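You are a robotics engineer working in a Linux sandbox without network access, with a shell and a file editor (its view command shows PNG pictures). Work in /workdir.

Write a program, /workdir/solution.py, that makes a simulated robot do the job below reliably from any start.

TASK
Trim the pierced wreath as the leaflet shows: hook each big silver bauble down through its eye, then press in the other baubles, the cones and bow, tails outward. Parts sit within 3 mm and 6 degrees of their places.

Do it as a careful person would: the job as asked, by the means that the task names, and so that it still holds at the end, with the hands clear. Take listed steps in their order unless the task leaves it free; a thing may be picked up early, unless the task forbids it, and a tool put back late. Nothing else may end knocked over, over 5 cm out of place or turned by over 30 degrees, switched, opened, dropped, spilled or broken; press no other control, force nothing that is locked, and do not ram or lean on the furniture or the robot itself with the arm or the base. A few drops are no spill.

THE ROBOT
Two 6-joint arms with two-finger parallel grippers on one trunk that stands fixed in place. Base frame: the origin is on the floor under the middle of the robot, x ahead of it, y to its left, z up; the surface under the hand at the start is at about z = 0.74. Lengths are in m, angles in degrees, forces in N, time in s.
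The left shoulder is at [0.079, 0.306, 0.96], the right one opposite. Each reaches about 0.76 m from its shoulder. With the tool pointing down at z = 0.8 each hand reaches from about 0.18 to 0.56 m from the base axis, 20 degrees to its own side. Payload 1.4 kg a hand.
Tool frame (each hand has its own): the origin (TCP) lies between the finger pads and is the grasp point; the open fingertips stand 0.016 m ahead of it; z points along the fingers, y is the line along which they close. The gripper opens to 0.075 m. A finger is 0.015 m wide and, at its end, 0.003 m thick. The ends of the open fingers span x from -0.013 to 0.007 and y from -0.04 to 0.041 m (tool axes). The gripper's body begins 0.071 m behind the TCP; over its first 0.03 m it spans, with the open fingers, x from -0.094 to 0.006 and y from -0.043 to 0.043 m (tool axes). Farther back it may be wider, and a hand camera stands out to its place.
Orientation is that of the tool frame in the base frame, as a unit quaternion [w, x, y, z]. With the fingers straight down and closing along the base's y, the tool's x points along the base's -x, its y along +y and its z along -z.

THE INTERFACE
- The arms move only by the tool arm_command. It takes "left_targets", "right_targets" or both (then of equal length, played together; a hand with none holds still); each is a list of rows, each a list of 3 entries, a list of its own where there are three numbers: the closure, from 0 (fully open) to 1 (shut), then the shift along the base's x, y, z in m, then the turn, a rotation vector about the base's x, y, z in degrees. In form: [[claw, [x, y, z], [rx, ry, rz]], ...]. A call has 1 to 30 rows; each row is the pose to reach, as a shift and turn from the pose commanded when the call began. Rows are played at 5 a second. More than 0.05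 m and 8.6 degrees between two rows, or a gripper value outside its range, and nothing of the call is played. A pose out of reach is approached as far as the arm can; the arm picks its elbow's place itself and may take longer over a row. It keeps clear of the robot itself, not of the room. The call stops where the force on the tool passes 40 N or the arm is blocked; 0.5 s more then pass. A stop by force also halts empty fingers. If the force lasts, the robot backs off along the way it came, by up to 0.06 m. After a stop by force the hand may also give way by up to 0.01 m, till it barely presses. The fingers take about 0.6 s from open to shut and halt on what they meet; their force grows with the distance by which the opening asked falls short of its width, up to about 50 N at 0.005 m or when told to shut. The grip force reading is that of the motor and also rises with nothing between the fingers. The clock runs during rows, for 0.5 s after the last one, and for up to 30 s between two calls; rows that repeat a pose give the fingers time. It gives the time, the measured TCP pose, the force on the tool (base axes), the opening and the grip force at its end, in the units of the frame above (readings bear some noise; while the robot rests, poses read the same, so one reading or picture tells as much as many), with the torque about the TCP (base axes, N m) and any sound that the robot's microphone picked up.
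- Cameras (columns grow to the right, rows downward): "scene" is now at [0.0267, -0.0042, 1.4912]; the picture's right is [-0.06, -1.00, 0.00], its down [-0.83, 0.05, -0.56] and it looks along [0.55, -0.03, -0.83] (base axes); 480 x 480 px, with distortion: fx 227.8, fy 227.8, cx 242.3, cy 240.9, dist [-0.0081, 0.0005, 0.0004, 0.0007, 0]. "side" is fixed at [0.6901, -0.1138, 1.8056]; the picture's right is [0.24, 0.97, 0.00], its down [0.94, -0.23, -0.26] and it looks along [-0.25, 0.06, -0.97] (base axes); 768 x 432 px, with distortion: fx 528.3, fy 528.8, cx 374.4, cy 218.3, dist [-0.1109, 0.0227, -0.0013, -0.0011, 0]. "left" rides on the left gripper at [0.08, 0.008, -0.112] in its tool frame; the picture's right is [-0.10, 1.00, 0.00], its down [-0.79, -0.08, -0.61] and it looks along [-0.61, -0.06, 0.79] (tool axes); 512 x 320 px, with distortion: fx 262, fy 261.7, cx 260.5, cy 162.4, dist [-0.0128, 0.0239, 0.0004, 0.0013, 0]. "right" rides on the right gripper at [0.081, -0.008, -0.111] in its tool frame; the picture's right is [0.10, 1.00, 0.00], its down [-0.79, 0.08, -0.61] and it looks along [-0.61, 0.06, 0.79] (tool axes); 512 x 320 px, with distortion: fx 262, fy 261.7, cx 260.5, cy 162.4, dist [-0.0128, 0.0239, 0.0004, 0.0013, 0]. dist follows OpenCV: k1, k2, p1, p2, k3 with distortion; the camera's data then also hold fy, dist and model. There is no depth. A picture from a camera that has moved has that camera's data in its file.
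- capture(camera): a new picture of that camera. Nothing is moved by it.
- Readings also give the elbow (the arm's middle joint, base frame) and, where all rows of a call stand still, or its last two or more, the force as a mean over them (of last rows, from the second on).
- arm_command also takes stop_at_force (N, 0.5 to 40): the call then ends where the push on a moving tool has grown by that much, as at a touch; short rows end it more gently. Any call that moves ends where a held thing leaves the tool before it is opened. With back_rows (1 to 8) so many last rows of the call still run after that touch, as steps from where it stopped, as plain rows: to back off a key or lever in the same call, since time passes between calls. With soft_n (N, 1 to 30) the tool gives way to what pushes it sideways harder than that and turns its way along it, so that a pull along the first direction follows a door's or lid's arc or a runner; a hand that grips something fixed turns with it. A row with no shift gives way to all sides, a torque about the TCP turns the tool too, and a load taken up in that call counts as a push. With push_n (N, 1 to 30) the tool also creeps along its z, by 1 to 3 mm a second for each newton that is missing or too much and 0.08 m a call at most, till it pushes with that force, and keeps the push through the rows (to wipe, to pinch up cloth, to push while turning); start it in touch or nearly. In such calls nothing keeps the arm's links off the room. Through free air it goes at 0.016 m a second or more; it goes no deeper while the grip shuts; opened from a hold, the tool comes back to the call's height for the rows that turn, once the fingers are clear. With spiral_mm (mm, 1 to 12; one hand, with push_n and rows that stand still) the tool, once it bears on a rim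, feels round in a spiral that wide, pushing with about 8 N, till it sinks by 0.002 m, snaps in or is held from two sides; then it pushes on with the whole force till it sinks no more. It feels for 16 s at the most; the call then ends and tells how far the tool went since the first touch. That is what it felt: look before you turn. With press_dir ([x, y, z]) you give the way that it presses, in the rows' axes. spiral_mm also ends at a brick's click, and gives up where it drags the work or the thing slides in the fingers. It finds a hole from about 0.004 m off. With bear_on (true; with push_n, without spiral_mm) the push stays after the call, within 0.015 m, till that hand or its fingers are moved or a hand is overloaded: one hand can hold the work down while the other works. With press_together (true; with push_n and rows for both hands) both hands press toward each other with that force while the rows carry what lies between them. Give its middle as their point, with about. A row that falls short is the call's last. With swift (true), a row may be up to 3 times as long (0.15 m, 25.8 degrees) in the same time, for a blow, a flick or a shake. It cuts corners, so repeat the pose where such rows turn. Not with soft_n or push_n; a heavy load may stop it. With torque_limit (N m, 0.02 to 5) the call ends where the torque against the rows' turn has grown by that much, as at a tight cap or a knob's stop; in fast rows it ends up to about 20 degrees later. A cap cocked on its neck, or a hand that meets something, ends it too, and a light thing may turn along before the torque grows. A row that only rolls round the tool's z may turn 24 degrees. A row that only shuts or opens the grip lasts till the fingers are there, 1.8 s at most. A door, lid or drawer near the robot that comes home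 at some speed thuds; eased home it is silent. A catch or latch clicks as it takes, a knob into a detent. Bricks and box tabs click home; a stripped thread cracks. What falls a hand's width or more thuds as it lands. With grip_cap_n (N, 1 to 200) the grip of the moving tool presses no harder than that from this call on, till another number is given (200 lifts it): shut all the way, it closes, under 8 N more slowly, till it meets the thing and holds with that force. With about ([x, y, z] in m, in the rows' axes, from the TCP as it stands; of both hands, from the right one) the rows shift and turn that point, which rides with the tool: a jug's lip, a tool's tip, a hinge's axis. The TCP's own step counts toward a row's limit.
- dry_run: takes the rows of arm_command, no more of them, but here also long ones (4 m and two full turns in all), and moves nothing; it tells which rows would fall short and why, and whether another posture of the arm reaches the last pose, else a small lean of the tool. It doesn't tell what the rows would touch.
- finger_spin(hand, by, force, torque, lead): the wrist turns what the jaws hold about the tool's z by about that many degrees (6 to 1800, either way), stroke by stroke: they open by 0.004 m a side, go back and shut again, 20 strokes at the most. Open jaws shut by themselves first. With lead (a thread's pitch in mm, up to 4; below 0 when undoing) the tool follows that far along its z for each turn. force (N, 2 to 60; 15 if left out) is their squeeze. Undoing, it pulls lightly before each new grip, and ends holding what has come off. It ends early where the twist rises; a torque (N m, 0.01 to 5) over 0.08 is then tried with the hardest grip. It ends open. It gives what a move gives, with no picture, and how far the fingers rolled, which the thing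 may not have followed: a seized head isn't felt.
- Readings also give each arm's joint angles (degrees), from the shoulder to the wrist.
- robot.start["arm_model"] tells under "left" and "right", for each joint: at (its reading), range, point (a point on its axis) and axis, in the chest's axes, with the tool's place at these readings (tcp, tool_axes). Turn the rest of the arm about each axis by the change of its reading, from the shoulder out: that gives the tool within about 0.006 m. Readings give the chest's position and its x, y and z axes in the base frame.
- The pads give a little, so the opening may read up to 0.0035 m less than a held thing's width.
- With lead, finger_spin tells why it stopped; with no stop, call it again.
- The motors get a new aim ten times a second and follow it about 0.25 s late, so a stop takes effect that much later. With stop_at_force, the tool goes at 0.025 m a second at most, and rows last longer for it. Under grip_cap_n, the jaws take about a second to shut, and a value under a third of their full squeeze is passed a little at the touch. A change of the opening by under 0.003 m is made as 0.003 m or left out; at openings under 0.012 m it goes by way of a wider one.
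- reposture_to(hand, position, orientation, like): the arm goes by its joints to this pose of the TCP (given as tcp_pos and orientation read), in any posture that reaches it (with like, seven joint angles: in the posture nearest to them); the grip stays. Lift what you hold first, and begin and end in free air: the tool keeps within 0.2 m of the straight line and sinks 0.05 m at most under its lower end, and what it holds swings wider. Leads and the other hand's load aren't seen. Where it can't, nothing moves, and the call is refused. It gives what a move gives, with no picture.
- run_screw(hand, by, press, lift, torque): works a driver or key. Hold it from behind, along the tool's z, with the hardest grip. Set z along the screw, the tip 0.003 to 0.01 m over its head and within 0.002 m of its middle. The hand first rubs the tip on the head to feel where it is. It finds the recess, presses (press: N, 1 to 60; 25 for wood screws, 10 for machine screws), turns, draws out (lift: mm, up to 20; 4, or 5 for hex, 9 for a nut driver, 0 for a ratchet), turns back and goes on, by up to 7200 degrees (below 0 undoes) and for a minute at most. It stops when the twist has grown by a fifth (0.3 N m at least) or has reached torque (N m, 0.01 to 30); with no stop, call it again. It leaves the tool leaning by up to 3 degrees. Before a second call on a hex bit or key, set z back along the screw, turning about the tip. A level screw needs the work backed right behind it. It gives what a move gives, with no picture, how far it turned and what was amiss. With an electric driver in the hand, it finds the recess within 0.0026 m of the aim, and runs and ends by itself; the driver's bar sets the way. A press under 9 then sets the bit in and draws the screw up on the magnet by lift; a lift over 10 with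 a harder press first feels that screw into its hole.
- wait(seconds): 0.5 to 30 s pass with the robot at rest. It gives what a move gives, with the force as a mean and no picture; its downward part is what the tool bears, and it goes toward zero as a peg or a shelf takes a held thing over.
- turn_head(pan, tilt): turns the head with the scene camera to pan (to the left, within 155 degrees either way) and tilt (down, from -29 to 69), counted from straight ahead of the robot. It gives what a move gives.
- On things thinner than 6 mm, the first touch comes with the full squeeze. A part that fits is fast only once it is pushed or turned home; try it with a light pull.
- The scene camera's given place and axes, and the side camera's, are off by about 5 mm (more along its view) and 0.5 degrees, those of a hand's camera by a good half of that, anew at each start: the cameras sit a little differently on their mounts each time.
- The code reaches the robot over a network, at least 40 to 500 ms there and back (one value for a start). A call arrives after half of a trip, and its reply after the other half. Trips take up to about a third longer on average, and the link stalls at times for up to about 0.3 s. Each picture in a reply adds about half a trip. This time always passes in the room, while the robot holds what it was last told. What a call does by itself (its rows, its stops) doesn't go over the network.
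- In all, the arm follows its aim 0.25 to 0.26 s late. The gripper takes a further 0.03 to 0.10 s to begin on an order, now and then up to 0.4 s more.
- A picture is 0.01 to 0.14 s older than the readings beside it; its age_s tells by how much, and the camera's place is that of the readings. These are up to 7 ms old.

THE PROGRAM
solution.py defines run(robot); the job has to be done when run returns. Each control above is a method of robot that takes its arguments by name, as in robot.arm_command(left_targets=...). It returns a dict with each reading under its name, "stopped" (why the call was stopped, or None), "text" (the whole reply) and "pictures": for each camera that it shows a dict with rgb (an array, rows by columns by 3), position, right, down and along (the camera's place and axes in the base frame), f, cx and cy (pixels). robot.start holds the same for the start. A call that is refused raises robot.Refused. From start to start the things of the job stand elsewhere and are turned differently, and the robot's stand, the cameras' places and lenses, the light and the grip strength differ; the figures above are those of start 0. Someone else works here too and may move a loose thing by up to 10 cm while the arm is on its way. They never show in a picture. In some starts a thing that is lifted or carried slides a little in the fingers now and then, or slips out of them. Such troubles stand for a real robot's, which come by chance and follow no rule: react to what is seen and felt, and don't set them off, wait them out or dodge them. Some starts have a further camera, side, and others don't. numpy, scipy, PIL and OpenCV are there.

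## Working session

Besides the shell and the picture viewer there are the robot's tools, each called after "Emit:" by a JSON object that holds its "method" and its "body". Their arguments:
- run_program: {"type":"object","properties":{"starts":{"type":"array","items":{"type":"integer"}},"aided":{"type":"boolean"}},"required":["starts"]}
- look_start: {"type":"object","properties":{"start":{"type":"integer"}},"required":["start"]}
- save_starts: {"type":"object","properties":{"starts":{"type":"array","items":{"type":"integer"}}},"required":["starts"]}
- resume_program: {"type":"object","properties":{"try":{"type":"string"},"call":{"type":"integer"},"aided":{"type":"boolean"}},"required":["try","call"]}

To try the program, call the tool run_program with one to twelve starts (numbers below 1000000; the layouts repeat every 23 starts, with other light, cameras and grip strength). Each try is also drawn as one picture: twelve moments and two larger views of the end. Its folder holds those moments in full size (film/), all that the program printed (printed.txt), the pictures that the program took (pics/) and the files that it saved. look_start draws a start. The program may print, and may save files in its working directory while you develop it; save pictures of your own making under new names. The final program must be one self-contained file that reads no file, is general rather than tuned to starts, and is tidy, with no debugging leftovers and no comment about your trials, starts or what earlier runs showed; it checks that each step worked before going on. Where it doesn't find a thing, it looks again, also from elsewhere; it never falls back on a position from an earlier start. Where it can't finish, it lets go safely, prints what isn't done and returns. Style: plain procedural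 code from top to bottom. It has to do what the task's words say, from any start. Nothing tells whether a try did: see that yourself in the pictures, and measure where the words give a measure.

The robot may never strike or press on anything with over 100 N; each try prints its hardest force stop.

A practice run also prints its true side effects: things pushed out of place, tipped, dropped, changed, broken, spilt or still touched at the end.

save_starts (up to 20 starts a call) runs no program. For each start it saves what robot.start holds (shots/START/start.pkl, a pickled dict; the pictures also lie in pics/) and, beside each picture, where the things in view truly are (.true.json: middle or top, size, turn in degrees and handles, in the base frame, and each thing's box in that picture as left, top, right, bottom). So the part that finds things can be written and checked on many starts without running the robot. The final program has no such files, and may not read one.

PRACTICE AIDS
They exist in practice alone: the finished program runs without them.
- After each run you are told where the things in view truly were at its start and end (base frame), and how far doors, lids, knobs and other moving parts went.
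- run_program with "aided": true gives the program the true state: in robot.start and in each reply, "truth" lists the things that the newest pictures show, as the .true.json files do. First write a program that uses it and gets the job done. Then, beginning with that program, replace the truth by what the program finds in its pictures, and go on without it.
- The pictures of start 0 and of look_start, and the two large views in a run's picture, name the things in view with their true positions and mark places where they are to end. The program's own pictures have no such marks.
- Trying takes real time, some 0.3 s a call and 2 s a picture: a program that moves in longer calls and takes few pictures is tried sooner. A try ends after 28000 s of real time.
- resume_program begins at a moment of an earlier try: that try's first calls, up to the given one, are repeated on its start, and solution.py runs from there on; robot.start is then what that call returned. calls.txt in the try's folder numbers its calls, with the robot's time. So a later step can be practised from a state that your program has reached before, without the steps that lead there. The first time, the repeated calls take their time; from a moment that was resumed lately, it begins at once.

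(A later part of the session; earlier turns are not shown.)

```bash
cd /workdir && cat src/h_plan.py
```

```text
# ---------------------------------------------------------------- planning grips

TIP, TIP_HALF = 16 * MM, 7.2 * MM
PLAY, RELEASE = 4.5 * MM, 2 * MM
APPROACH, STANDOFF = 0.045, 0.06
# How high each part's origin lies over the wreath's top when it is home, and how it lies on the table.
SEATS = {"silver": [0, 0, 22.2], "hook": [9, 0, 15.3], "red": [0, 0, 20.3], "gold": [0, 0, 20.3], "cone": [0, 0, 15.5],
         "bow": [8, 0, 10]}
LYING = {"silver": [], "hook": [turn(0, 90 * DEG), turn(0, -90 * DEG)], "red": [turn(1, 58 * DEG)],
         "gold": [turn(1, 58 * DEG)], "cone": [turn(1, 90 * DEG)], "bow": [turn(1, 26 * DEG)]}
ROUND = ("red", "gold", "cone")
# A hook holds whichever way it is turned; the way that the leaflet shows is preferred by so much.
HOOK_HEADING, HOOK_PREFERENCE = 120 * DEG, 1.0
WORK_LIMITS = LIMITS + np.array([[2, 2, 7, 3, 3, 3], [-2, -2, -2, -3, -3, -3]]) * DEG
# Heights over its seat at which a part may be let go, to be pressed home afterwards, and what that costs.
LIFTS = {"hook": [(9 * MM, 2.5)], "cone": [(9 * MM, 1)]}
# Where the fingertips press on each part, and how far apart, in mm.
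POKES = {"hook": ([-1, 0, 6.15], 0), "cone": ([0, 0, 22.5], 9), "red": ([0, 0, 18.7], 16), "gold": ([0, 0, 19.3], 16),
         "bow": ([-8, 0, 7], 0)}


def seat(kind, angle, spin):
    """The pose of a part that is home in the place at an angle of the wreath, turned by spin."""
    return world.wreath @ pose(polar(HOLE_CIRCLE, angle * DEG)) @ turn(2, spin) @ pose(np.array(SEATS[kind]) * MM)


def goals(place):
    """The poses in which a part may end in its place, first the one that the leaflet shows."""
    kind, angle = PLACES[place]
    if kind == "silver":
        return seat(kind, angle, heading(polar(1, PLACES[place + 3][1] * DEG) - polar(1, angle * DEG)))[None]
    return seat(kind, angle, angle * DEG)[None] if kind == "bow" else seat(kind, angle, HOOK_HEADING + np.arange(24) * 15 * DEG)


def nearest_goal(part, place):
    """The pose at home that is nearest to a part's."""
    if len(goals(place)) == 1:
        return goals(place)[0]
    R = world.wreath[:3, :3].T @ part.pose[:3, :3]
    return seat(part.kind, PLACES[place][1], np.arctan2(R[1, 0] - R[0, 1], R[0, 0] + R[1, 1]))


def pinches(frames, width, depth, up=None, cost=0.0):
    """Grips that close along the y axes of frames, with the fingertips reaching by depth past their origins."""
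    count = len(frames)
    G = frames @ turn(1, any_angles(count)) @ turn(2, np.pi * random.integers(2, size=count))
    rise = np.tile(-UP, (count, 1)) if up is None else np.array(up) @ G[:, :3, :3]
    rise = rise * -np.sign(rise[:, 2:])
    along = -TIP_HALF * np.clip(rise[:, 0] / 0.42, -1, 1)
    height = random.uniform(*depth, count) * MM - along * rise[:, 0] - TIP_HALF * np.abs(rise[:, 0])
    height -= (width / 2 + PLAY + 3 * MM) * np.abs(rise[:, 1])
    G = G @ pose(-(np.c_[along, np.zeros(count), np.full(count, TIP)] + rise * height[:, None]))
    return G, np.full(count, width), np.full(count, cost)


def at(count, centre, spins, other=None):
    """Upright frames at a point of a part, or between two, in mm, turned by angles from a range in degrees."""
    centres = random.uniform(centre, centre if other is None else other, (count, 3))
    return pose(centres * MM) @ turn(2, random.uniform(*spins, count) * DEG)


def sample_grips(shape):
    """Many tool poses in a part's frame at which it can be pinched, their widths and costs."""
    any_way, along, across, flat, count = (-180, 180), (0, 0), (90, 90), [0, 1, 0], 10000
    if shape.radius:
        sets = [pinches(pose(np.zeros(3), Rotation.random(5 * count, random).as_matrix()), 2 * shape.radius, (6, 11))]
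    elif shape.kind == "cone":
        sets = [pinches(at(4 * count, [0, 0, 0], any_way), 0.0265, (6, 10)),
                pinches(at(count, [0, 0, -25], any_way), 0.0042, (3, 4), cost=0.5)]
    elif shape.kind == "hook":
        sets = [pinches(at(count, [0, 0, -14.5], across, [0, 0, -12]), 0.0194, (3.6, 3.6), flat),
                pinches(at(count, [-1, 0, 1], along, [2, 0, 1]), 0.0079, (1.5, 4))]
    else:
        sets = [pinches(at(count, [-8, 0, 0], across), 0.0195, (2, 4), UP)]
    return (np.concatenate(column) for column in zip(*sets))


def useful_grips(part, ends):
    """Grips at which the fingers meet only what they are to hold, many of which suit where the part is or belongs.
    The bow may first be pinched askew; it then squares itself to the fingers."""
    poses, widths, costs = sample_grips(part.shape)
    askew = random.uniform(-15, 15, len(poses)) * (part.kind == "bow") * random.integers(2, size=len(poses))
    firsts = poses @ pose(TIP * UP) @ turn(0, askew * DEG) @ pose(-TIP * UP + np.abs(askew[:, None]) * UP * -0.07 * MM)
    chosen = [random.permutation(len(poses))[:2000]]
    for rest, G in ((part.pose, firsts), (ends[0], poses), (ends[len(ends) // 2], poses)):
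        chosen.append(random.permutation(reachable(part, rest[None], G)[2])[:400])
    g = np.unique(np.concatenate(chosen))
    for G, gap, room in ((poses, 0, -1.5 * MM), (firsts, 2 * PLAY, 0)):
        hand = placed(G[g], hand_spheres(widths[g] + gap))
        distance = distance_to_spheres(hand[..., :3].reshape(-1, 3), part.shape.spheres).reshape(len(g), -1)
        g = g[(distance - hand[..., 3]).min(1) > room]
    return Record(poses=poses[g], firsts=firsts[g], widths=widths[g], costs=costs[g] + np.abs(askew[g]) / 12,
                  rough=(part.kind == "hook") & (np.abs(poses[g, 1, 1]) < 0.9))


def support(points):
    """The height of the board or the table under each point, and how far the point is within that top's edge."""
    corners = np.array(list(itertools.product((-1, 1), (-1, 1), (0,))))
    things = [carry(world.boxes[name][0], corners * world.boxes[name][1]) for name in BOARDS]
    things += [part.pose[:3, 3] for part in world.parts if not part.holder]
    things.append(carry(world.wreath, polar(0.16, np.arange(12) * 30 * DEG)))
    hull = cv2.convexHull(np.vstack(things)[:, :2].astype(np.float32))
    heights = np.full(len(points), TABLE)
    within = np.array([cv2.pointPolygonTest(hull, (float(x), float(y)), True) for x, y in points[:, :2]])
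    for name in BOARDS:
        local = carry(inverse(world.boxes[name][0]), points)[:, :2]
        inside = (BOARDS[name][1] - np.abs(local)).min(1)
        hollow = norm(local[:, None] - DIMPLES).min(1) - BORES["silver"] if name == "left" else 1
        heights[inside > 0], within[inside > 0] = BOARD_TOP, np.minimum(inside, hollow)[inside > 0]
    return heights, within


def stations(part):
    """Poses in which a part can be set down to be taken anew: in a free place of the wreath, or lying."""
    kind, shape = part.kind, part.shape
    taken = np.array([other.pose[:3, 3] for other in world.parts if other is not part]).reshape(-1, 3)
    spins = np.arange(24) * 15 * DEG
    poses = [seat(kind, angle, spins + random.uniform()) for host, angle in PLACES if host == kind == "silver"
             and (norm(taken - carry(world.wreath, polar(HOLE_CIRCLE, angle * DEG)[None])) > 0.03).all()]
    if kind == "silver" and not part.holder:
        poses.append(pose(part.pose[:3, 3]) @ turn(2, spins))
    lyings = LYING[kind]
    if kind in ("red", "gold") and part.pose[2, 2] < 0:
        lyings = lyings + [turn(1, np.arccos(part.pose[2, 2]) - 45 * DEG)]
    for lying in lyings:
        count = 4000
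        T = turn(2, any_angles(count)) @ lying @ turn(2, any_angles(count) * (kind in ROUND))
        T[:, :2, 3] = world.wreath[:2, 3] + random.uniform([-0.25, -0.48], [0.2, 0.4], (count, 2))
        heights, within = support(T[:, :3, 3])
        ends = support(carry(T, shape.marks[:1])[:, 0])
        T[:, 2, 3] = heights - (carry(lying, shape.spheres[:, :3])[:, 2] - shape.spheres[:, 3]).min()
        T = T[(within > 0.004 + shape.core * (heights > TABLE)) & (ends[0] == heights) & (ends[1] > 0)]
        T = T[room_of(placed(shifted(T, 0.015 * UP), shape.spheres), part, 0.02) > 0.0145]
        far = np.max([norm((T[:, :3, 3] - arm.shoulder)[:, :2]) for arm in world.arms.values()], 0)
        poses.append(T[np.argsort(far * random.uniform(1, 1.8, len(T)))[:200 // len(lyings)]])
    return np.concatenate(poses + [np.zeros((0, 4, 4))])


def room_of(spheres, part, far):
    """How far each set of spheres keeps from everything but the table and the given part, up to about far."""
    distance = distance_to_room(spheres[..., :3].reshape(-1, 3), part_spheres(part), far + spheres[..., 3].max(initial=0))
    return (distance.reshape(spheres.shape[:-1]) - spheres[..., 3]).min(-1)


def strain(q):
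    """The cost of working at the joint angles q: endless at the joints' limits."""
    room = joint_room(q, WORK_LIMITS)
    return np.where(room > 0, np.maximum(1 - room / (12 * DEG), 0) ** 2, np.inf)


def link_room(arm, q, part):
    """How much room an arm has above its hand at the joint angles q, up to 2 cm."""
    links = link_spheres(arm, np.nan_to_num(q))
    return np.minimum(room_of(links, part, 0.02), (links[..., 2] - links[..., 3]).min(-1) - TABLE)


def hand_room(hand, part, fingers, low):
    """How much room sets of the hand's spheres have; fingertips that reach low down may touch what the part lies on."""
    tips, body = hand[:, fingers] + np.multiply.outer(low, [0, 0, 0.006, 0])[:, None], hand[:, ~fingers] + [0, 0, 0, 0.004]
    return np.min([np.minimum((spheres[..., 2] - spheres[..., 3]).min(1) - TABLE, room_of(spheres, part, 0.006))
                   for spheres in (tips, body)], 0)


def lies_low(part, rests):
    return (part.kind == "hook") & (np.abs(rests[..., 2, 1]) > 0.9)


def crowding(arm, part, rests, grips, widths, play):
    """The further cost of grips for what the hand comes near, there and on its way in and out."""
    T, room, effort = rests @ grips, np.full(len(grips), 0.006), np.zeros(len(grips))
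    for out, up in ((0, 0), (0.008, 0), (APPROACH, 0), (0.018, 0), (0.03, 0), (0, 0.02), (0, 0.045)):
        live = np.flatnonzero((room > 0.5 * MM) & np.isfinite(effort))
        if not len(live):
            break
        poses = shifted(T[live], up * way_up(T[live]) + out * way_out(T[live]))
        q = joints_for(arm, poses)
        effort[live] = np.maximum(effort[live], strain(q))
        if out in (0, APPROACH):
            room[live] = np.minimum(room[live], link_room(arm, q, part) - 0.008)
        hand = placed(poses, hand_spheres(widths[live] + 2 * play[live] * (not up)))
        room[live] = np.minimum(room[live], hand_room(hand, part, hand_spheres(0)[:, 2] > -0.04, lies_low(part, rests[live])))
        if out:
            own = placed(inverse(rests[live]), hand)
            distance = distance_to_spheres(own[..., :3].reshape(-1, 3), part.shape.spheres).reshape(len(live), -1)
            room[live] *= (distance - own[..., 3]).min(1) > -0.5 * MM
    return np.where(room > 0.5 * MM, 2 * (1 - room / 0.006) ** 2 + effort, np.inf)


HAND_CORNERS = np.vstack([BODY_POINTS[[0, 4, 25, 29, -2, -1]], np.array([[-96, 20, -51, 3], [-96, -20, -51, 3],
                                                                         [-30, 0, -10, 0]]) * MM])


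def reachable(part, rests, grips):
    """The arms, rests and grips that go together by a quick check, and the cost of each such set."""
    corners = placed(grips, HAND_CORNERS)
    heights = np.einsum("ri,gci->rgc", rests[:, 2, :3], corners[..., :3]) + rests[:, 2, 3, None, None] - corners[..., 3]
    steep = rests[:, 2, :3] @ grips[:, :3, 2].T < -np.where(lies_low(part, rests), 0.8, 0.4)[:, None]
    r, g = np.nonzero((heights.min(2) > TABLE) & steep)
    tools, slant_cost = rests[r] @ grips[g], np.where(lies_low(part, rests[r]), 6, 0.6)
    costs = np.array([strain(backward(arm, tools) - arm.errors[:6]) for arm in world.arms.values()])
    some = np.flatnonzero(np.isfinite(costs).any(0))
    room = hand_room(placed(tools[some], HAND_CORNERS), part, HAND_CORNERS[:, 2] > -0.04, lies_low(part, rests[r[some]]))
    costs[:, some[room < 0.5 * MM]] = np.inf
    a, e = np.nonzero(np.isfinite(costs))
    return a, r[e], g[e], costs[a, e] + 1 + slant_cost[e] * (1 + tools[e, 2, 2]) + random.uniform(0, 0.05, len(e))


def meetings(arm):
    """Tool poses low over the middle of the table, at which an arm can offer a part to the other."""
    T = pose(random.uniform([0.26, -0.2, 0.84], [0.52, 0.2, 0.98], (30000, 3))) @ downward(30000, 85 * DEG)
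    return T[strain(backward(arm, T)) < 0.5]


def distance_to_fingers(points, gap):
    """How far points in the tool frame are from the fingers at an opening."""
    x, y, z = np.moveaxis(points, -1, 0)
    y, front, thickness = np.abs(y) - gap / 2, np.interp(z, FINGER_Z, FINGER_FRONT), np.interp(z, FINGER_Z, FINGER_THICKNESS)
    outside = [np.maximum(0.7 * (front - x), x - FINGER_BACK), np.maximum(-y, y - thickness), z - TIP]
    return norm(np.maximum(np.stack(outside, -1), 0))


def room_between(relative, given, taken):
    """How much room two hands leave each other on a part. The taking one is at the poses relative to the giving one,
    and the two hold the part by the given and taken widths."""
    bodies = placed(relative, BODY_POINTS)
    distance = distance_to_spheres(bodies[..., :3].reshape(-1, 3), BODY_POINTS).reshape(len(bodies), -1)
    rooms = [(distance - bodies[..., 3]).min(1) - 0.015]
    for gaps in ((given, taken), (given, taken + 2 * PLAY), (given + 2 * RELEASE, taken)):
        for T, (own, other) in ((relative, gaps), (inverse(relative), gaps[::-1])):
            hand = placed(T, hand_spheres(other))
            rooms.append((distance_to_fingers(hand[..., :3], own[:, None]) - 1.5 * hand[..., 3]).min(1))
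    return np.min(rooms, 0)


# A part's way is sought in a graph. Its nodes are each arm's grips and then the poses in which the part may rest:
# first where it is, then where it may end. On an edge it is taken, put down or passed from hand to hand.
EDGE = np.dtype([("tail", int), ("head", int), ("cost", float), ("lift", float), ("checked", bool)])


def add_edges(graph, tails, heads, costs, lift=0.0):
    edges = np.zeros(len(costs), EDGE)
    edges["tail"], edges["head"], edges["cost"], edges["lift"] = tails, heads, costs, lift
    graph.edges = np.concatenate([graph.edges, edges])


def add_rests(graph, which, taking, putting, lift=0.0, toll=0.0):
    """Add the edges on which the part is taken from some of its rests, or put there."""
    grips = graph.grips.poses if putting else graph.grips.firsts
    for some in np.array_split(which, len(which) // 25 + 1):
        a, r, g, costs = reachable(graph.part, shifted(graph.rests[some], lift * UP), grips)
        hands, rests = a * graph.size + g, 2 * graph.size + some[r]
        if taking:
            add_edges(graph, rests, hands, costs + graph.grips.costs[g])
        if putting:
            tolls = toll + 3 * graph.grips.rough[g] + HOOK_PREFERENCE * (graph.part.kind == "hook") * (rests != graph.goals[0])
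            add_edges(graph, hands, rests, costs + tolls * np.isin(rests, graph.goals), lift)


def add_passes(graph):
    """Add edges on which the part is passed on, from grips that are easy to come by to grips that lead on well."""
    edges, size, graph.meetings = graph.edges, graph.size, [meetings(arm)[:300] for arm in world.arms.values()]
    hands, outer = np.minimum(edges["tail"], edges["head"]), is_outer(graph)
    for group in itertools.product((hands < size, hands >= size), (edges["tail"] == hands, edges["head"] == hands)):
        check_edges(graph, random.permutation(np.flatnonzero(outer & group[0] & group[1] & ~edges["checked"]))[:250])
    behind, ahead = (cost[:2 * size].reshape(2, size) for cost in costs_to_ends(graph, edges[edges["checked"] | ~outer]))
    for a in (0, 1):
        orders = [np.argsort(cost)[:np.isfinite(cost).sum()] for cost in (behind[a], ahead[1 - a])]
        given, taken = (np.r_[order[:50], random.permutation(order[50:])[:40]] for order in orders)
        cosines = np.einsum("aik,bik->kab", graph.grips.poses[given, :3, :3], graph.grips.poses[taken, :3, :3])
        i, j = np.nonzero((np.abs(cosines[1]) < 0.6) & (np.abs(cosines[2]) < 0.55))
        add_edges(graph, a * size + given[i], (1 - a) * size + taken[j], 1.2 + 3 * graph.grips.rough[taken[j]] + cosines[2, i, j] ** 2)


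def is_outer(graph):
    """Which edges take the part from where it is or put it where it may end."""
    rests = np.maximum(graph.edges["tail"], graph.edges["head"]) - 2 * graph.size
    return (rests >= 0) & (rests <= len(graph.goals))


def check_edges(graph, which):
    """Add to the costs of edges for what the hands come near."""
    edges, grips, size = graph.edges[which], graph.grips, graph.size
    hands, rests = np.minimum(edges["tail"], edges["head"]), np.maximum(edges["tail"], edges["head"]) - 2 * size
    taking, g = edges["head"] == hands, hands % size
    for a, arm in enumerate(world.arms.values()):
        if (own := (rests >= 0) & (hands // size == a)).any():
            poses = np.where(taking[own, None, None], grips.firsts[g[own]], grips.poses[g[own]])
            edges["cost"][own] += crowding(arm, graph.part, shifted(graph.rests[rests[own]], edges["lift"][own, None] * UP),
                                           poses, grips.widths[g[own]], np.where(taking[own], PLAY, RELEASE))
        if (own := (rests < 0) & (edges["tail"] // size == a)).any():
            given, taken = edges["tail"][own] % size, edges["head"][own] % size
            relative = inverse(grips.poses[given]) @ grips.poses[taken]
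            room = room_between(relative, grips.widths[given], grips.widths[taken])
            reached = (strain(backward(other_arm(arm), graph.meetings[a] @ relative[:, None])) < 0.5).mean(1)
            costs = 3 * np.maximum(1 - room / 0.008, 0) ** 2 + np.maximum(1 - reached / 0.06, 0)
            edges["cost"][own] += np.where((room > 3 * MM) & (reached > 0.015), costs, np.inf)
    edges["checked"] = True
    graph.edges[which] = edges


def costs_to_ends(graph, edges):
    """The cost of the cheapest way from the start to each node, and from each node to a goal, in eight steps at most."""
    behind, ahead = np.full((2, 2 * graph.size + len(graph.rests)), np.inf)
    behind[graph.start], ahead[graph.goals] = 0, 0
    tails, heads, costs = (np.ascontiguousarray(edges[key]) for key in ("tail", "head", "cost"))
    for _ in range(8):
        np.minimum.at(behind, heads, behind[tails] + costs)
        np.minimum.at(ahead, tails, ahead[heads] + costs)
    return behind, ahead


def cheapest(graph):
    """The edges of the cheapest way through the graph. Only those of the most promising ways are checked for room."""
    edges = graph.edges
    for _ in range(100):
        behind, ahead = costs_to_ends(graph, edges)
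        through = behind[edges["tail"]] + edges["cost"] + ahead[edges["head"]]
        best = through < ahead[graph.start] + 1e-6
        if edges["checked"][best].all():
            return edges[best][np.unique(behind[edges["tail"][best]], return_index=True)[1]]
        urgency = np.where(edges["checked"], np.inf, through - 0.7 * is_outer(graph) - 100 * best)
        batch = np.argsort(urgency)[:120]
        check_edges(graph, batch[np.isfinite(urgency[batch])])
    return edges[:0]


def plan(part, ends):
    """The cheapest way to bring a part to one of the poses ends: the grip in which it is carried first,
    and the rest or the other hand's grip to which that leads. None if there is no way."""
    arms, grips = list(world.arms.values()), useful_grips(part, ends)
    rests, size = np.concatenate([part.pose[None], ends, stations(part)]), len(grips.poses)
    graph = Record(part=part, grips=grips, rests=rests, size=size, start=2 * size, edges=np.zeros(0, EDGE),
                   goals=2 * size + 1 + np.arange(len(ends)))
    if part.holder:
        grips.poses[0] = grips.firsts[0] = inverse(part.in_hand)
        grips.widths[0], grips.rough[0] = part.width, part.kind == "hook" and part.width > 0.01
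        graph.start = size * (part.holder is arms[1])
    else:
        add_rests(graph, np.array([0]), True, False)
    for lift, toll in [(0, 0), *LIFTS.get(part.kind, ())]:
        add_rests(graph, 1 + np.arange(len(ends)), False, True, lift, toll)
    way = cheapest(graph)
    for enough, by_stations in ((3.6, False), (5.4, True)):
        if not len(way) or way["cost"].sum() > enough - bool(part.holder):
            if by_stations:
                add_rests(graph, np.arange(1 + len(ends), len(rests)), True, True)
            add_passes(graph)
            way = cheapest(graph)
    print("  plan cost %.2f" % way["cost"].sum(), "edges", len(graph.edges), "legs", [(("LR"[e["head"] // size], round(grips.widths[e["head"] % size] * 1e3)) if e["head"] < 2 * size else ("put", round(e["lift"] * 1e3))) + ((round(np.arccos(-(rests[max(e["head"], e["tail"]) - 2 * size] @ grips.poses[min(e["head"], e["tail"]) % size])[2, 2]) / DEG),) if max(e["head"], e["tail"]) >= 2 * size else ("pass",)) + (round(float(e["cost"]), 1),) for e in way])  #D
    if not len(way):
        print("  no plan", "at start", np.isfinite(graph.edges["cost"][graph.edges["tail"] == graph.start]).sum(), "at goal", np.isfinite(graph.edges["cost"][np.isin(graph.edges["head"], graph.goals)]).sum())  #D
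        return None

    def grip_at(node):
        return Record(arm=arms[node // size], grip=grips.firsts[node % size], squared=grips.poses[node % size],
                      width=grips.widths[node % size])

    edge = way[0 if part.holder else 1]
    leg = grip_at(edge["tail"])
    leg.taker = grip_at(edge["head"]) if edge["head"] < 2 * size else None
    leg.rest, leg.lift, leg.home = rests[max(edge["head"] - 2 * size, 0)], edge["lift"], edge["head"] in graph.goals
    return leg


def plan_meeting(part, taker):
    """Joint angles at which a held part can be taken over by the other hand."""
    giver, T = part.holder, meetings(part.holder)
    arms = [giver, giver, taker.arm, taker.arm]
    tools = [tool @ pose(-out * UP) for tool in (T, T @ part.in_hand @ taker.grip) for out in (0, STANDOFF)]
    q = np.array([joints_for(arm, tool) for arm, tool in zip(arms, tools)])
    costs = strain(q).sum(0) + 4 * T[:, 2, 3] + 0.1 * np.nan_to_num(joint_distance(giver.q, q[0]))
    some = np.argsort(costs)[:min(np.isfinite(costs).sum(), 800)]
    bodies = [arm_spheres(arm, angles[some], 0.04) for arm, angles in zip(arms, q)]
    spheres = np.concatenate(bodies, 1)
    apart = np.min([(norm(one[:, :, None, :3] - other[:, None, :len(LINK_POINTS), :3]) - one[:, :, None, 3]
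                     - other[:, None, :len(LINK_POINTS), 3]).min((1, 2)) for one, other in (bodies[::2], bodies[2::-2])], 0)
    room = np.min([room_of(spheres, part, 0.03), (spheres[..., 2] - spheres[..., 3]).min(1) - TABLE, apart - 0.015], 0)
    if room.max(initial=0) < 0.018:
        raise Trouble(f"there is no room to pass the {part.kind} part on")
    return q[0, some[np.argmin(costs[some] + 300 * np.maximum(0.03 - room, 0))]]


def plan_poke(part, rest):
    """The best way to press on the top of a part with the fingertips, down to a rest."""
    top, gap = POKES[part.kind]
    pokes, widths, _ = pinches(at(3000, top, (-180, 180)), gap * MM, (0, 0), UP)
    arms, (a, _, g, costs) = list(world.arms.values()), reachable(part, rest[None], pokes)
    costs += 3 * (1 + pokes[g, 2, 2])
    for i, arm in enumerate(arms):
        own = a == i
        costs[own] += crowding(arm, part, rest[None][0 * g[own]], pokes[g[own]], widths[g[own]], 0 * g[own])
    if not np.isfinite(costs).any():
        raise Trouble(f"there is no room to press on the {part.kind} part")
    return Record(arm=arms[a[costs.argmin()]], grip=pokes[g[costs.argmin()]], width=gap * MM)


def ease(part, shifts):
    """How easy a part is to grip once it is shifted: near an arm, with room around it and safely on the table."""
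    centres = part.pose[:3, 3] + shifts
    far = np.min([norm((centres - arm.shoulder)[:, :2]) for arm in world.arms.values()], 0)
    room = sum(np.minimum(room_of(placed(pose(centres), np.array([[0, 0, height, 0]])), part, enough), enough)
               for height, enough in ((0.005, 0.05), (0.11, 0.11)))
    return room - 2 * np.maximum(far - 0.48, 0) + np.minimum(support(centres)[1], 0) * 0.3


def plan_stroke(part):
    """A stroke of the fingertips that pushes or draws a lying part to where it is easier to grip."""
    own, count = placed(part.pose, part.shape.spheres), 60000
    centre = carry(part.pose, np.array([[0, 0, -3 * MM * (part.kind == "hook")]]))[0]
    shifts = polar(np.array([[0.02], [0.035], [0.055], [0.08]]), np.arange(36) * 10 * DEG).reshape(-1, 3)
    passing = shifted(part.pose, np.linspace(0, shifts, 9))
    room = room_of(placed(passing.reshape(-1, 4, 4), part.shape.spheres), part, 0.01).reshape(9, -1)
    gains = (ease(part, shifts) - ease(part, 0 * shifts)) * (room.min(0) > np.minimum(room[0], 0.003) - MM)
    if gains.max() < 0.004:
        raise Trouble(f"there is no better spot for the {part.kind} part")
    s = random.choice(np.flatnonzero(gains > 0.25 * gains.max()), count)
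    ways, gap = unit(shifts[s]), 0.013 * (part.kind in ("red", "gold"))
    T = downward(count, 68 * DEG)
    tips = hand_spheres(gap)[hand_spheres(0)[:, 2] > -0.025]
    ground, top = (own[:, 2] - own[:, 3]).min(), (own[:, 2] + own[:, 3]).max()
    heights = ground + (top - ground) * random.uniform(0.1, 0.7, count) * (part.kind != "hook")
    facing = np.abs((T[:, :3, 1] * ways).sum(1))
    squarely = 1 - facing if gap else facing
    lowest = carry(T, tips[tips[:, 2] == TIP, :3])
    T[:, :3, 3] = np.c_[centre[:2] - lowest[..., :2].mean(1), heights - lowest[..., 2].min(1)]
    best = (-np.inf, None)
    for arm in world.arms.values():
        k = np.flatnonzero(np.isfinite(strain(joints_for(arm, shifted(T, -0.012 * ways)))))
        k = k[hand_room(placed(T[k], HAND_CORNERS), part, HAND_CORNERS[:, 2] > -0.04, k < 0) > 0]
        k = k[np.argsort(random.uniform(0, 1, len(k)) - squarely[k])[:700]]
        if not len(k):
            continue
        offsets = (own[:, :3] - carry(T[k], tips[:, :3])[:, :, None]).reshape(len(k), -1, 3)
        radii, along = (tips[:, 3:] + own[:, 3] + MM).ravel(), (offsets * ways[k, None]).sum(-1)
        chord = np.sqrt(np.maximum(radii ** 2 - (offsets ** 2).sum(-1) + along ** 2, 0))
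        meets = np.where(chord > 0, along - chord, 1)
        square = ((chord / radii) * (meets < meets.min(1, keepdims=True) + 2 * MM)).max(1)
        starts = shifted(T[k], ways[k] * (meets.min(1, keepdims=True) - 3 * MM))
        costs = np.zeros(len(k))
        for share in (0, 0.33, 0.67, 1):
            rests = shifted(part.pose, shifts[s[k]] * share)
            costs = np.maximum(costs, crowding(arm, part, rests, inverse(part.pose) @ starts, np.full(len(k), gap), 0 * k))
        merits = np.where(square > 0.45, 3 * gains[s[k]] / gains.max() + 2 * square + 3 * squarely[k] - costs
                          - 12 * norm(shifts[s[k]]), -np.inf)
        i = merits.argmax()
        if merits[i] > best[0]:
            best = merits[i], Record(arm=arm, grip=inverse(part.pose) @ starts[i], width=gap, shift=shifts[s[k[i]]])
            print("  stroke", arm.name, "merit %.2f square %.2f cost %.2f tilt %.0f" % (merits[i], square[i], costs[i], np.arccos(-starts[i, 2, 2]) / DEG), shifts[s[k[i]]] * 1e3, (starts[i, :3, 3] + TIP * starts[i, :3, 2] - centre) * 1e3, np.isfinite(merits).sum())  #D
    if best[1] is None:
        raise Trouble(f"there is no way to move the {part.kind} part")
    return best[1]
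```

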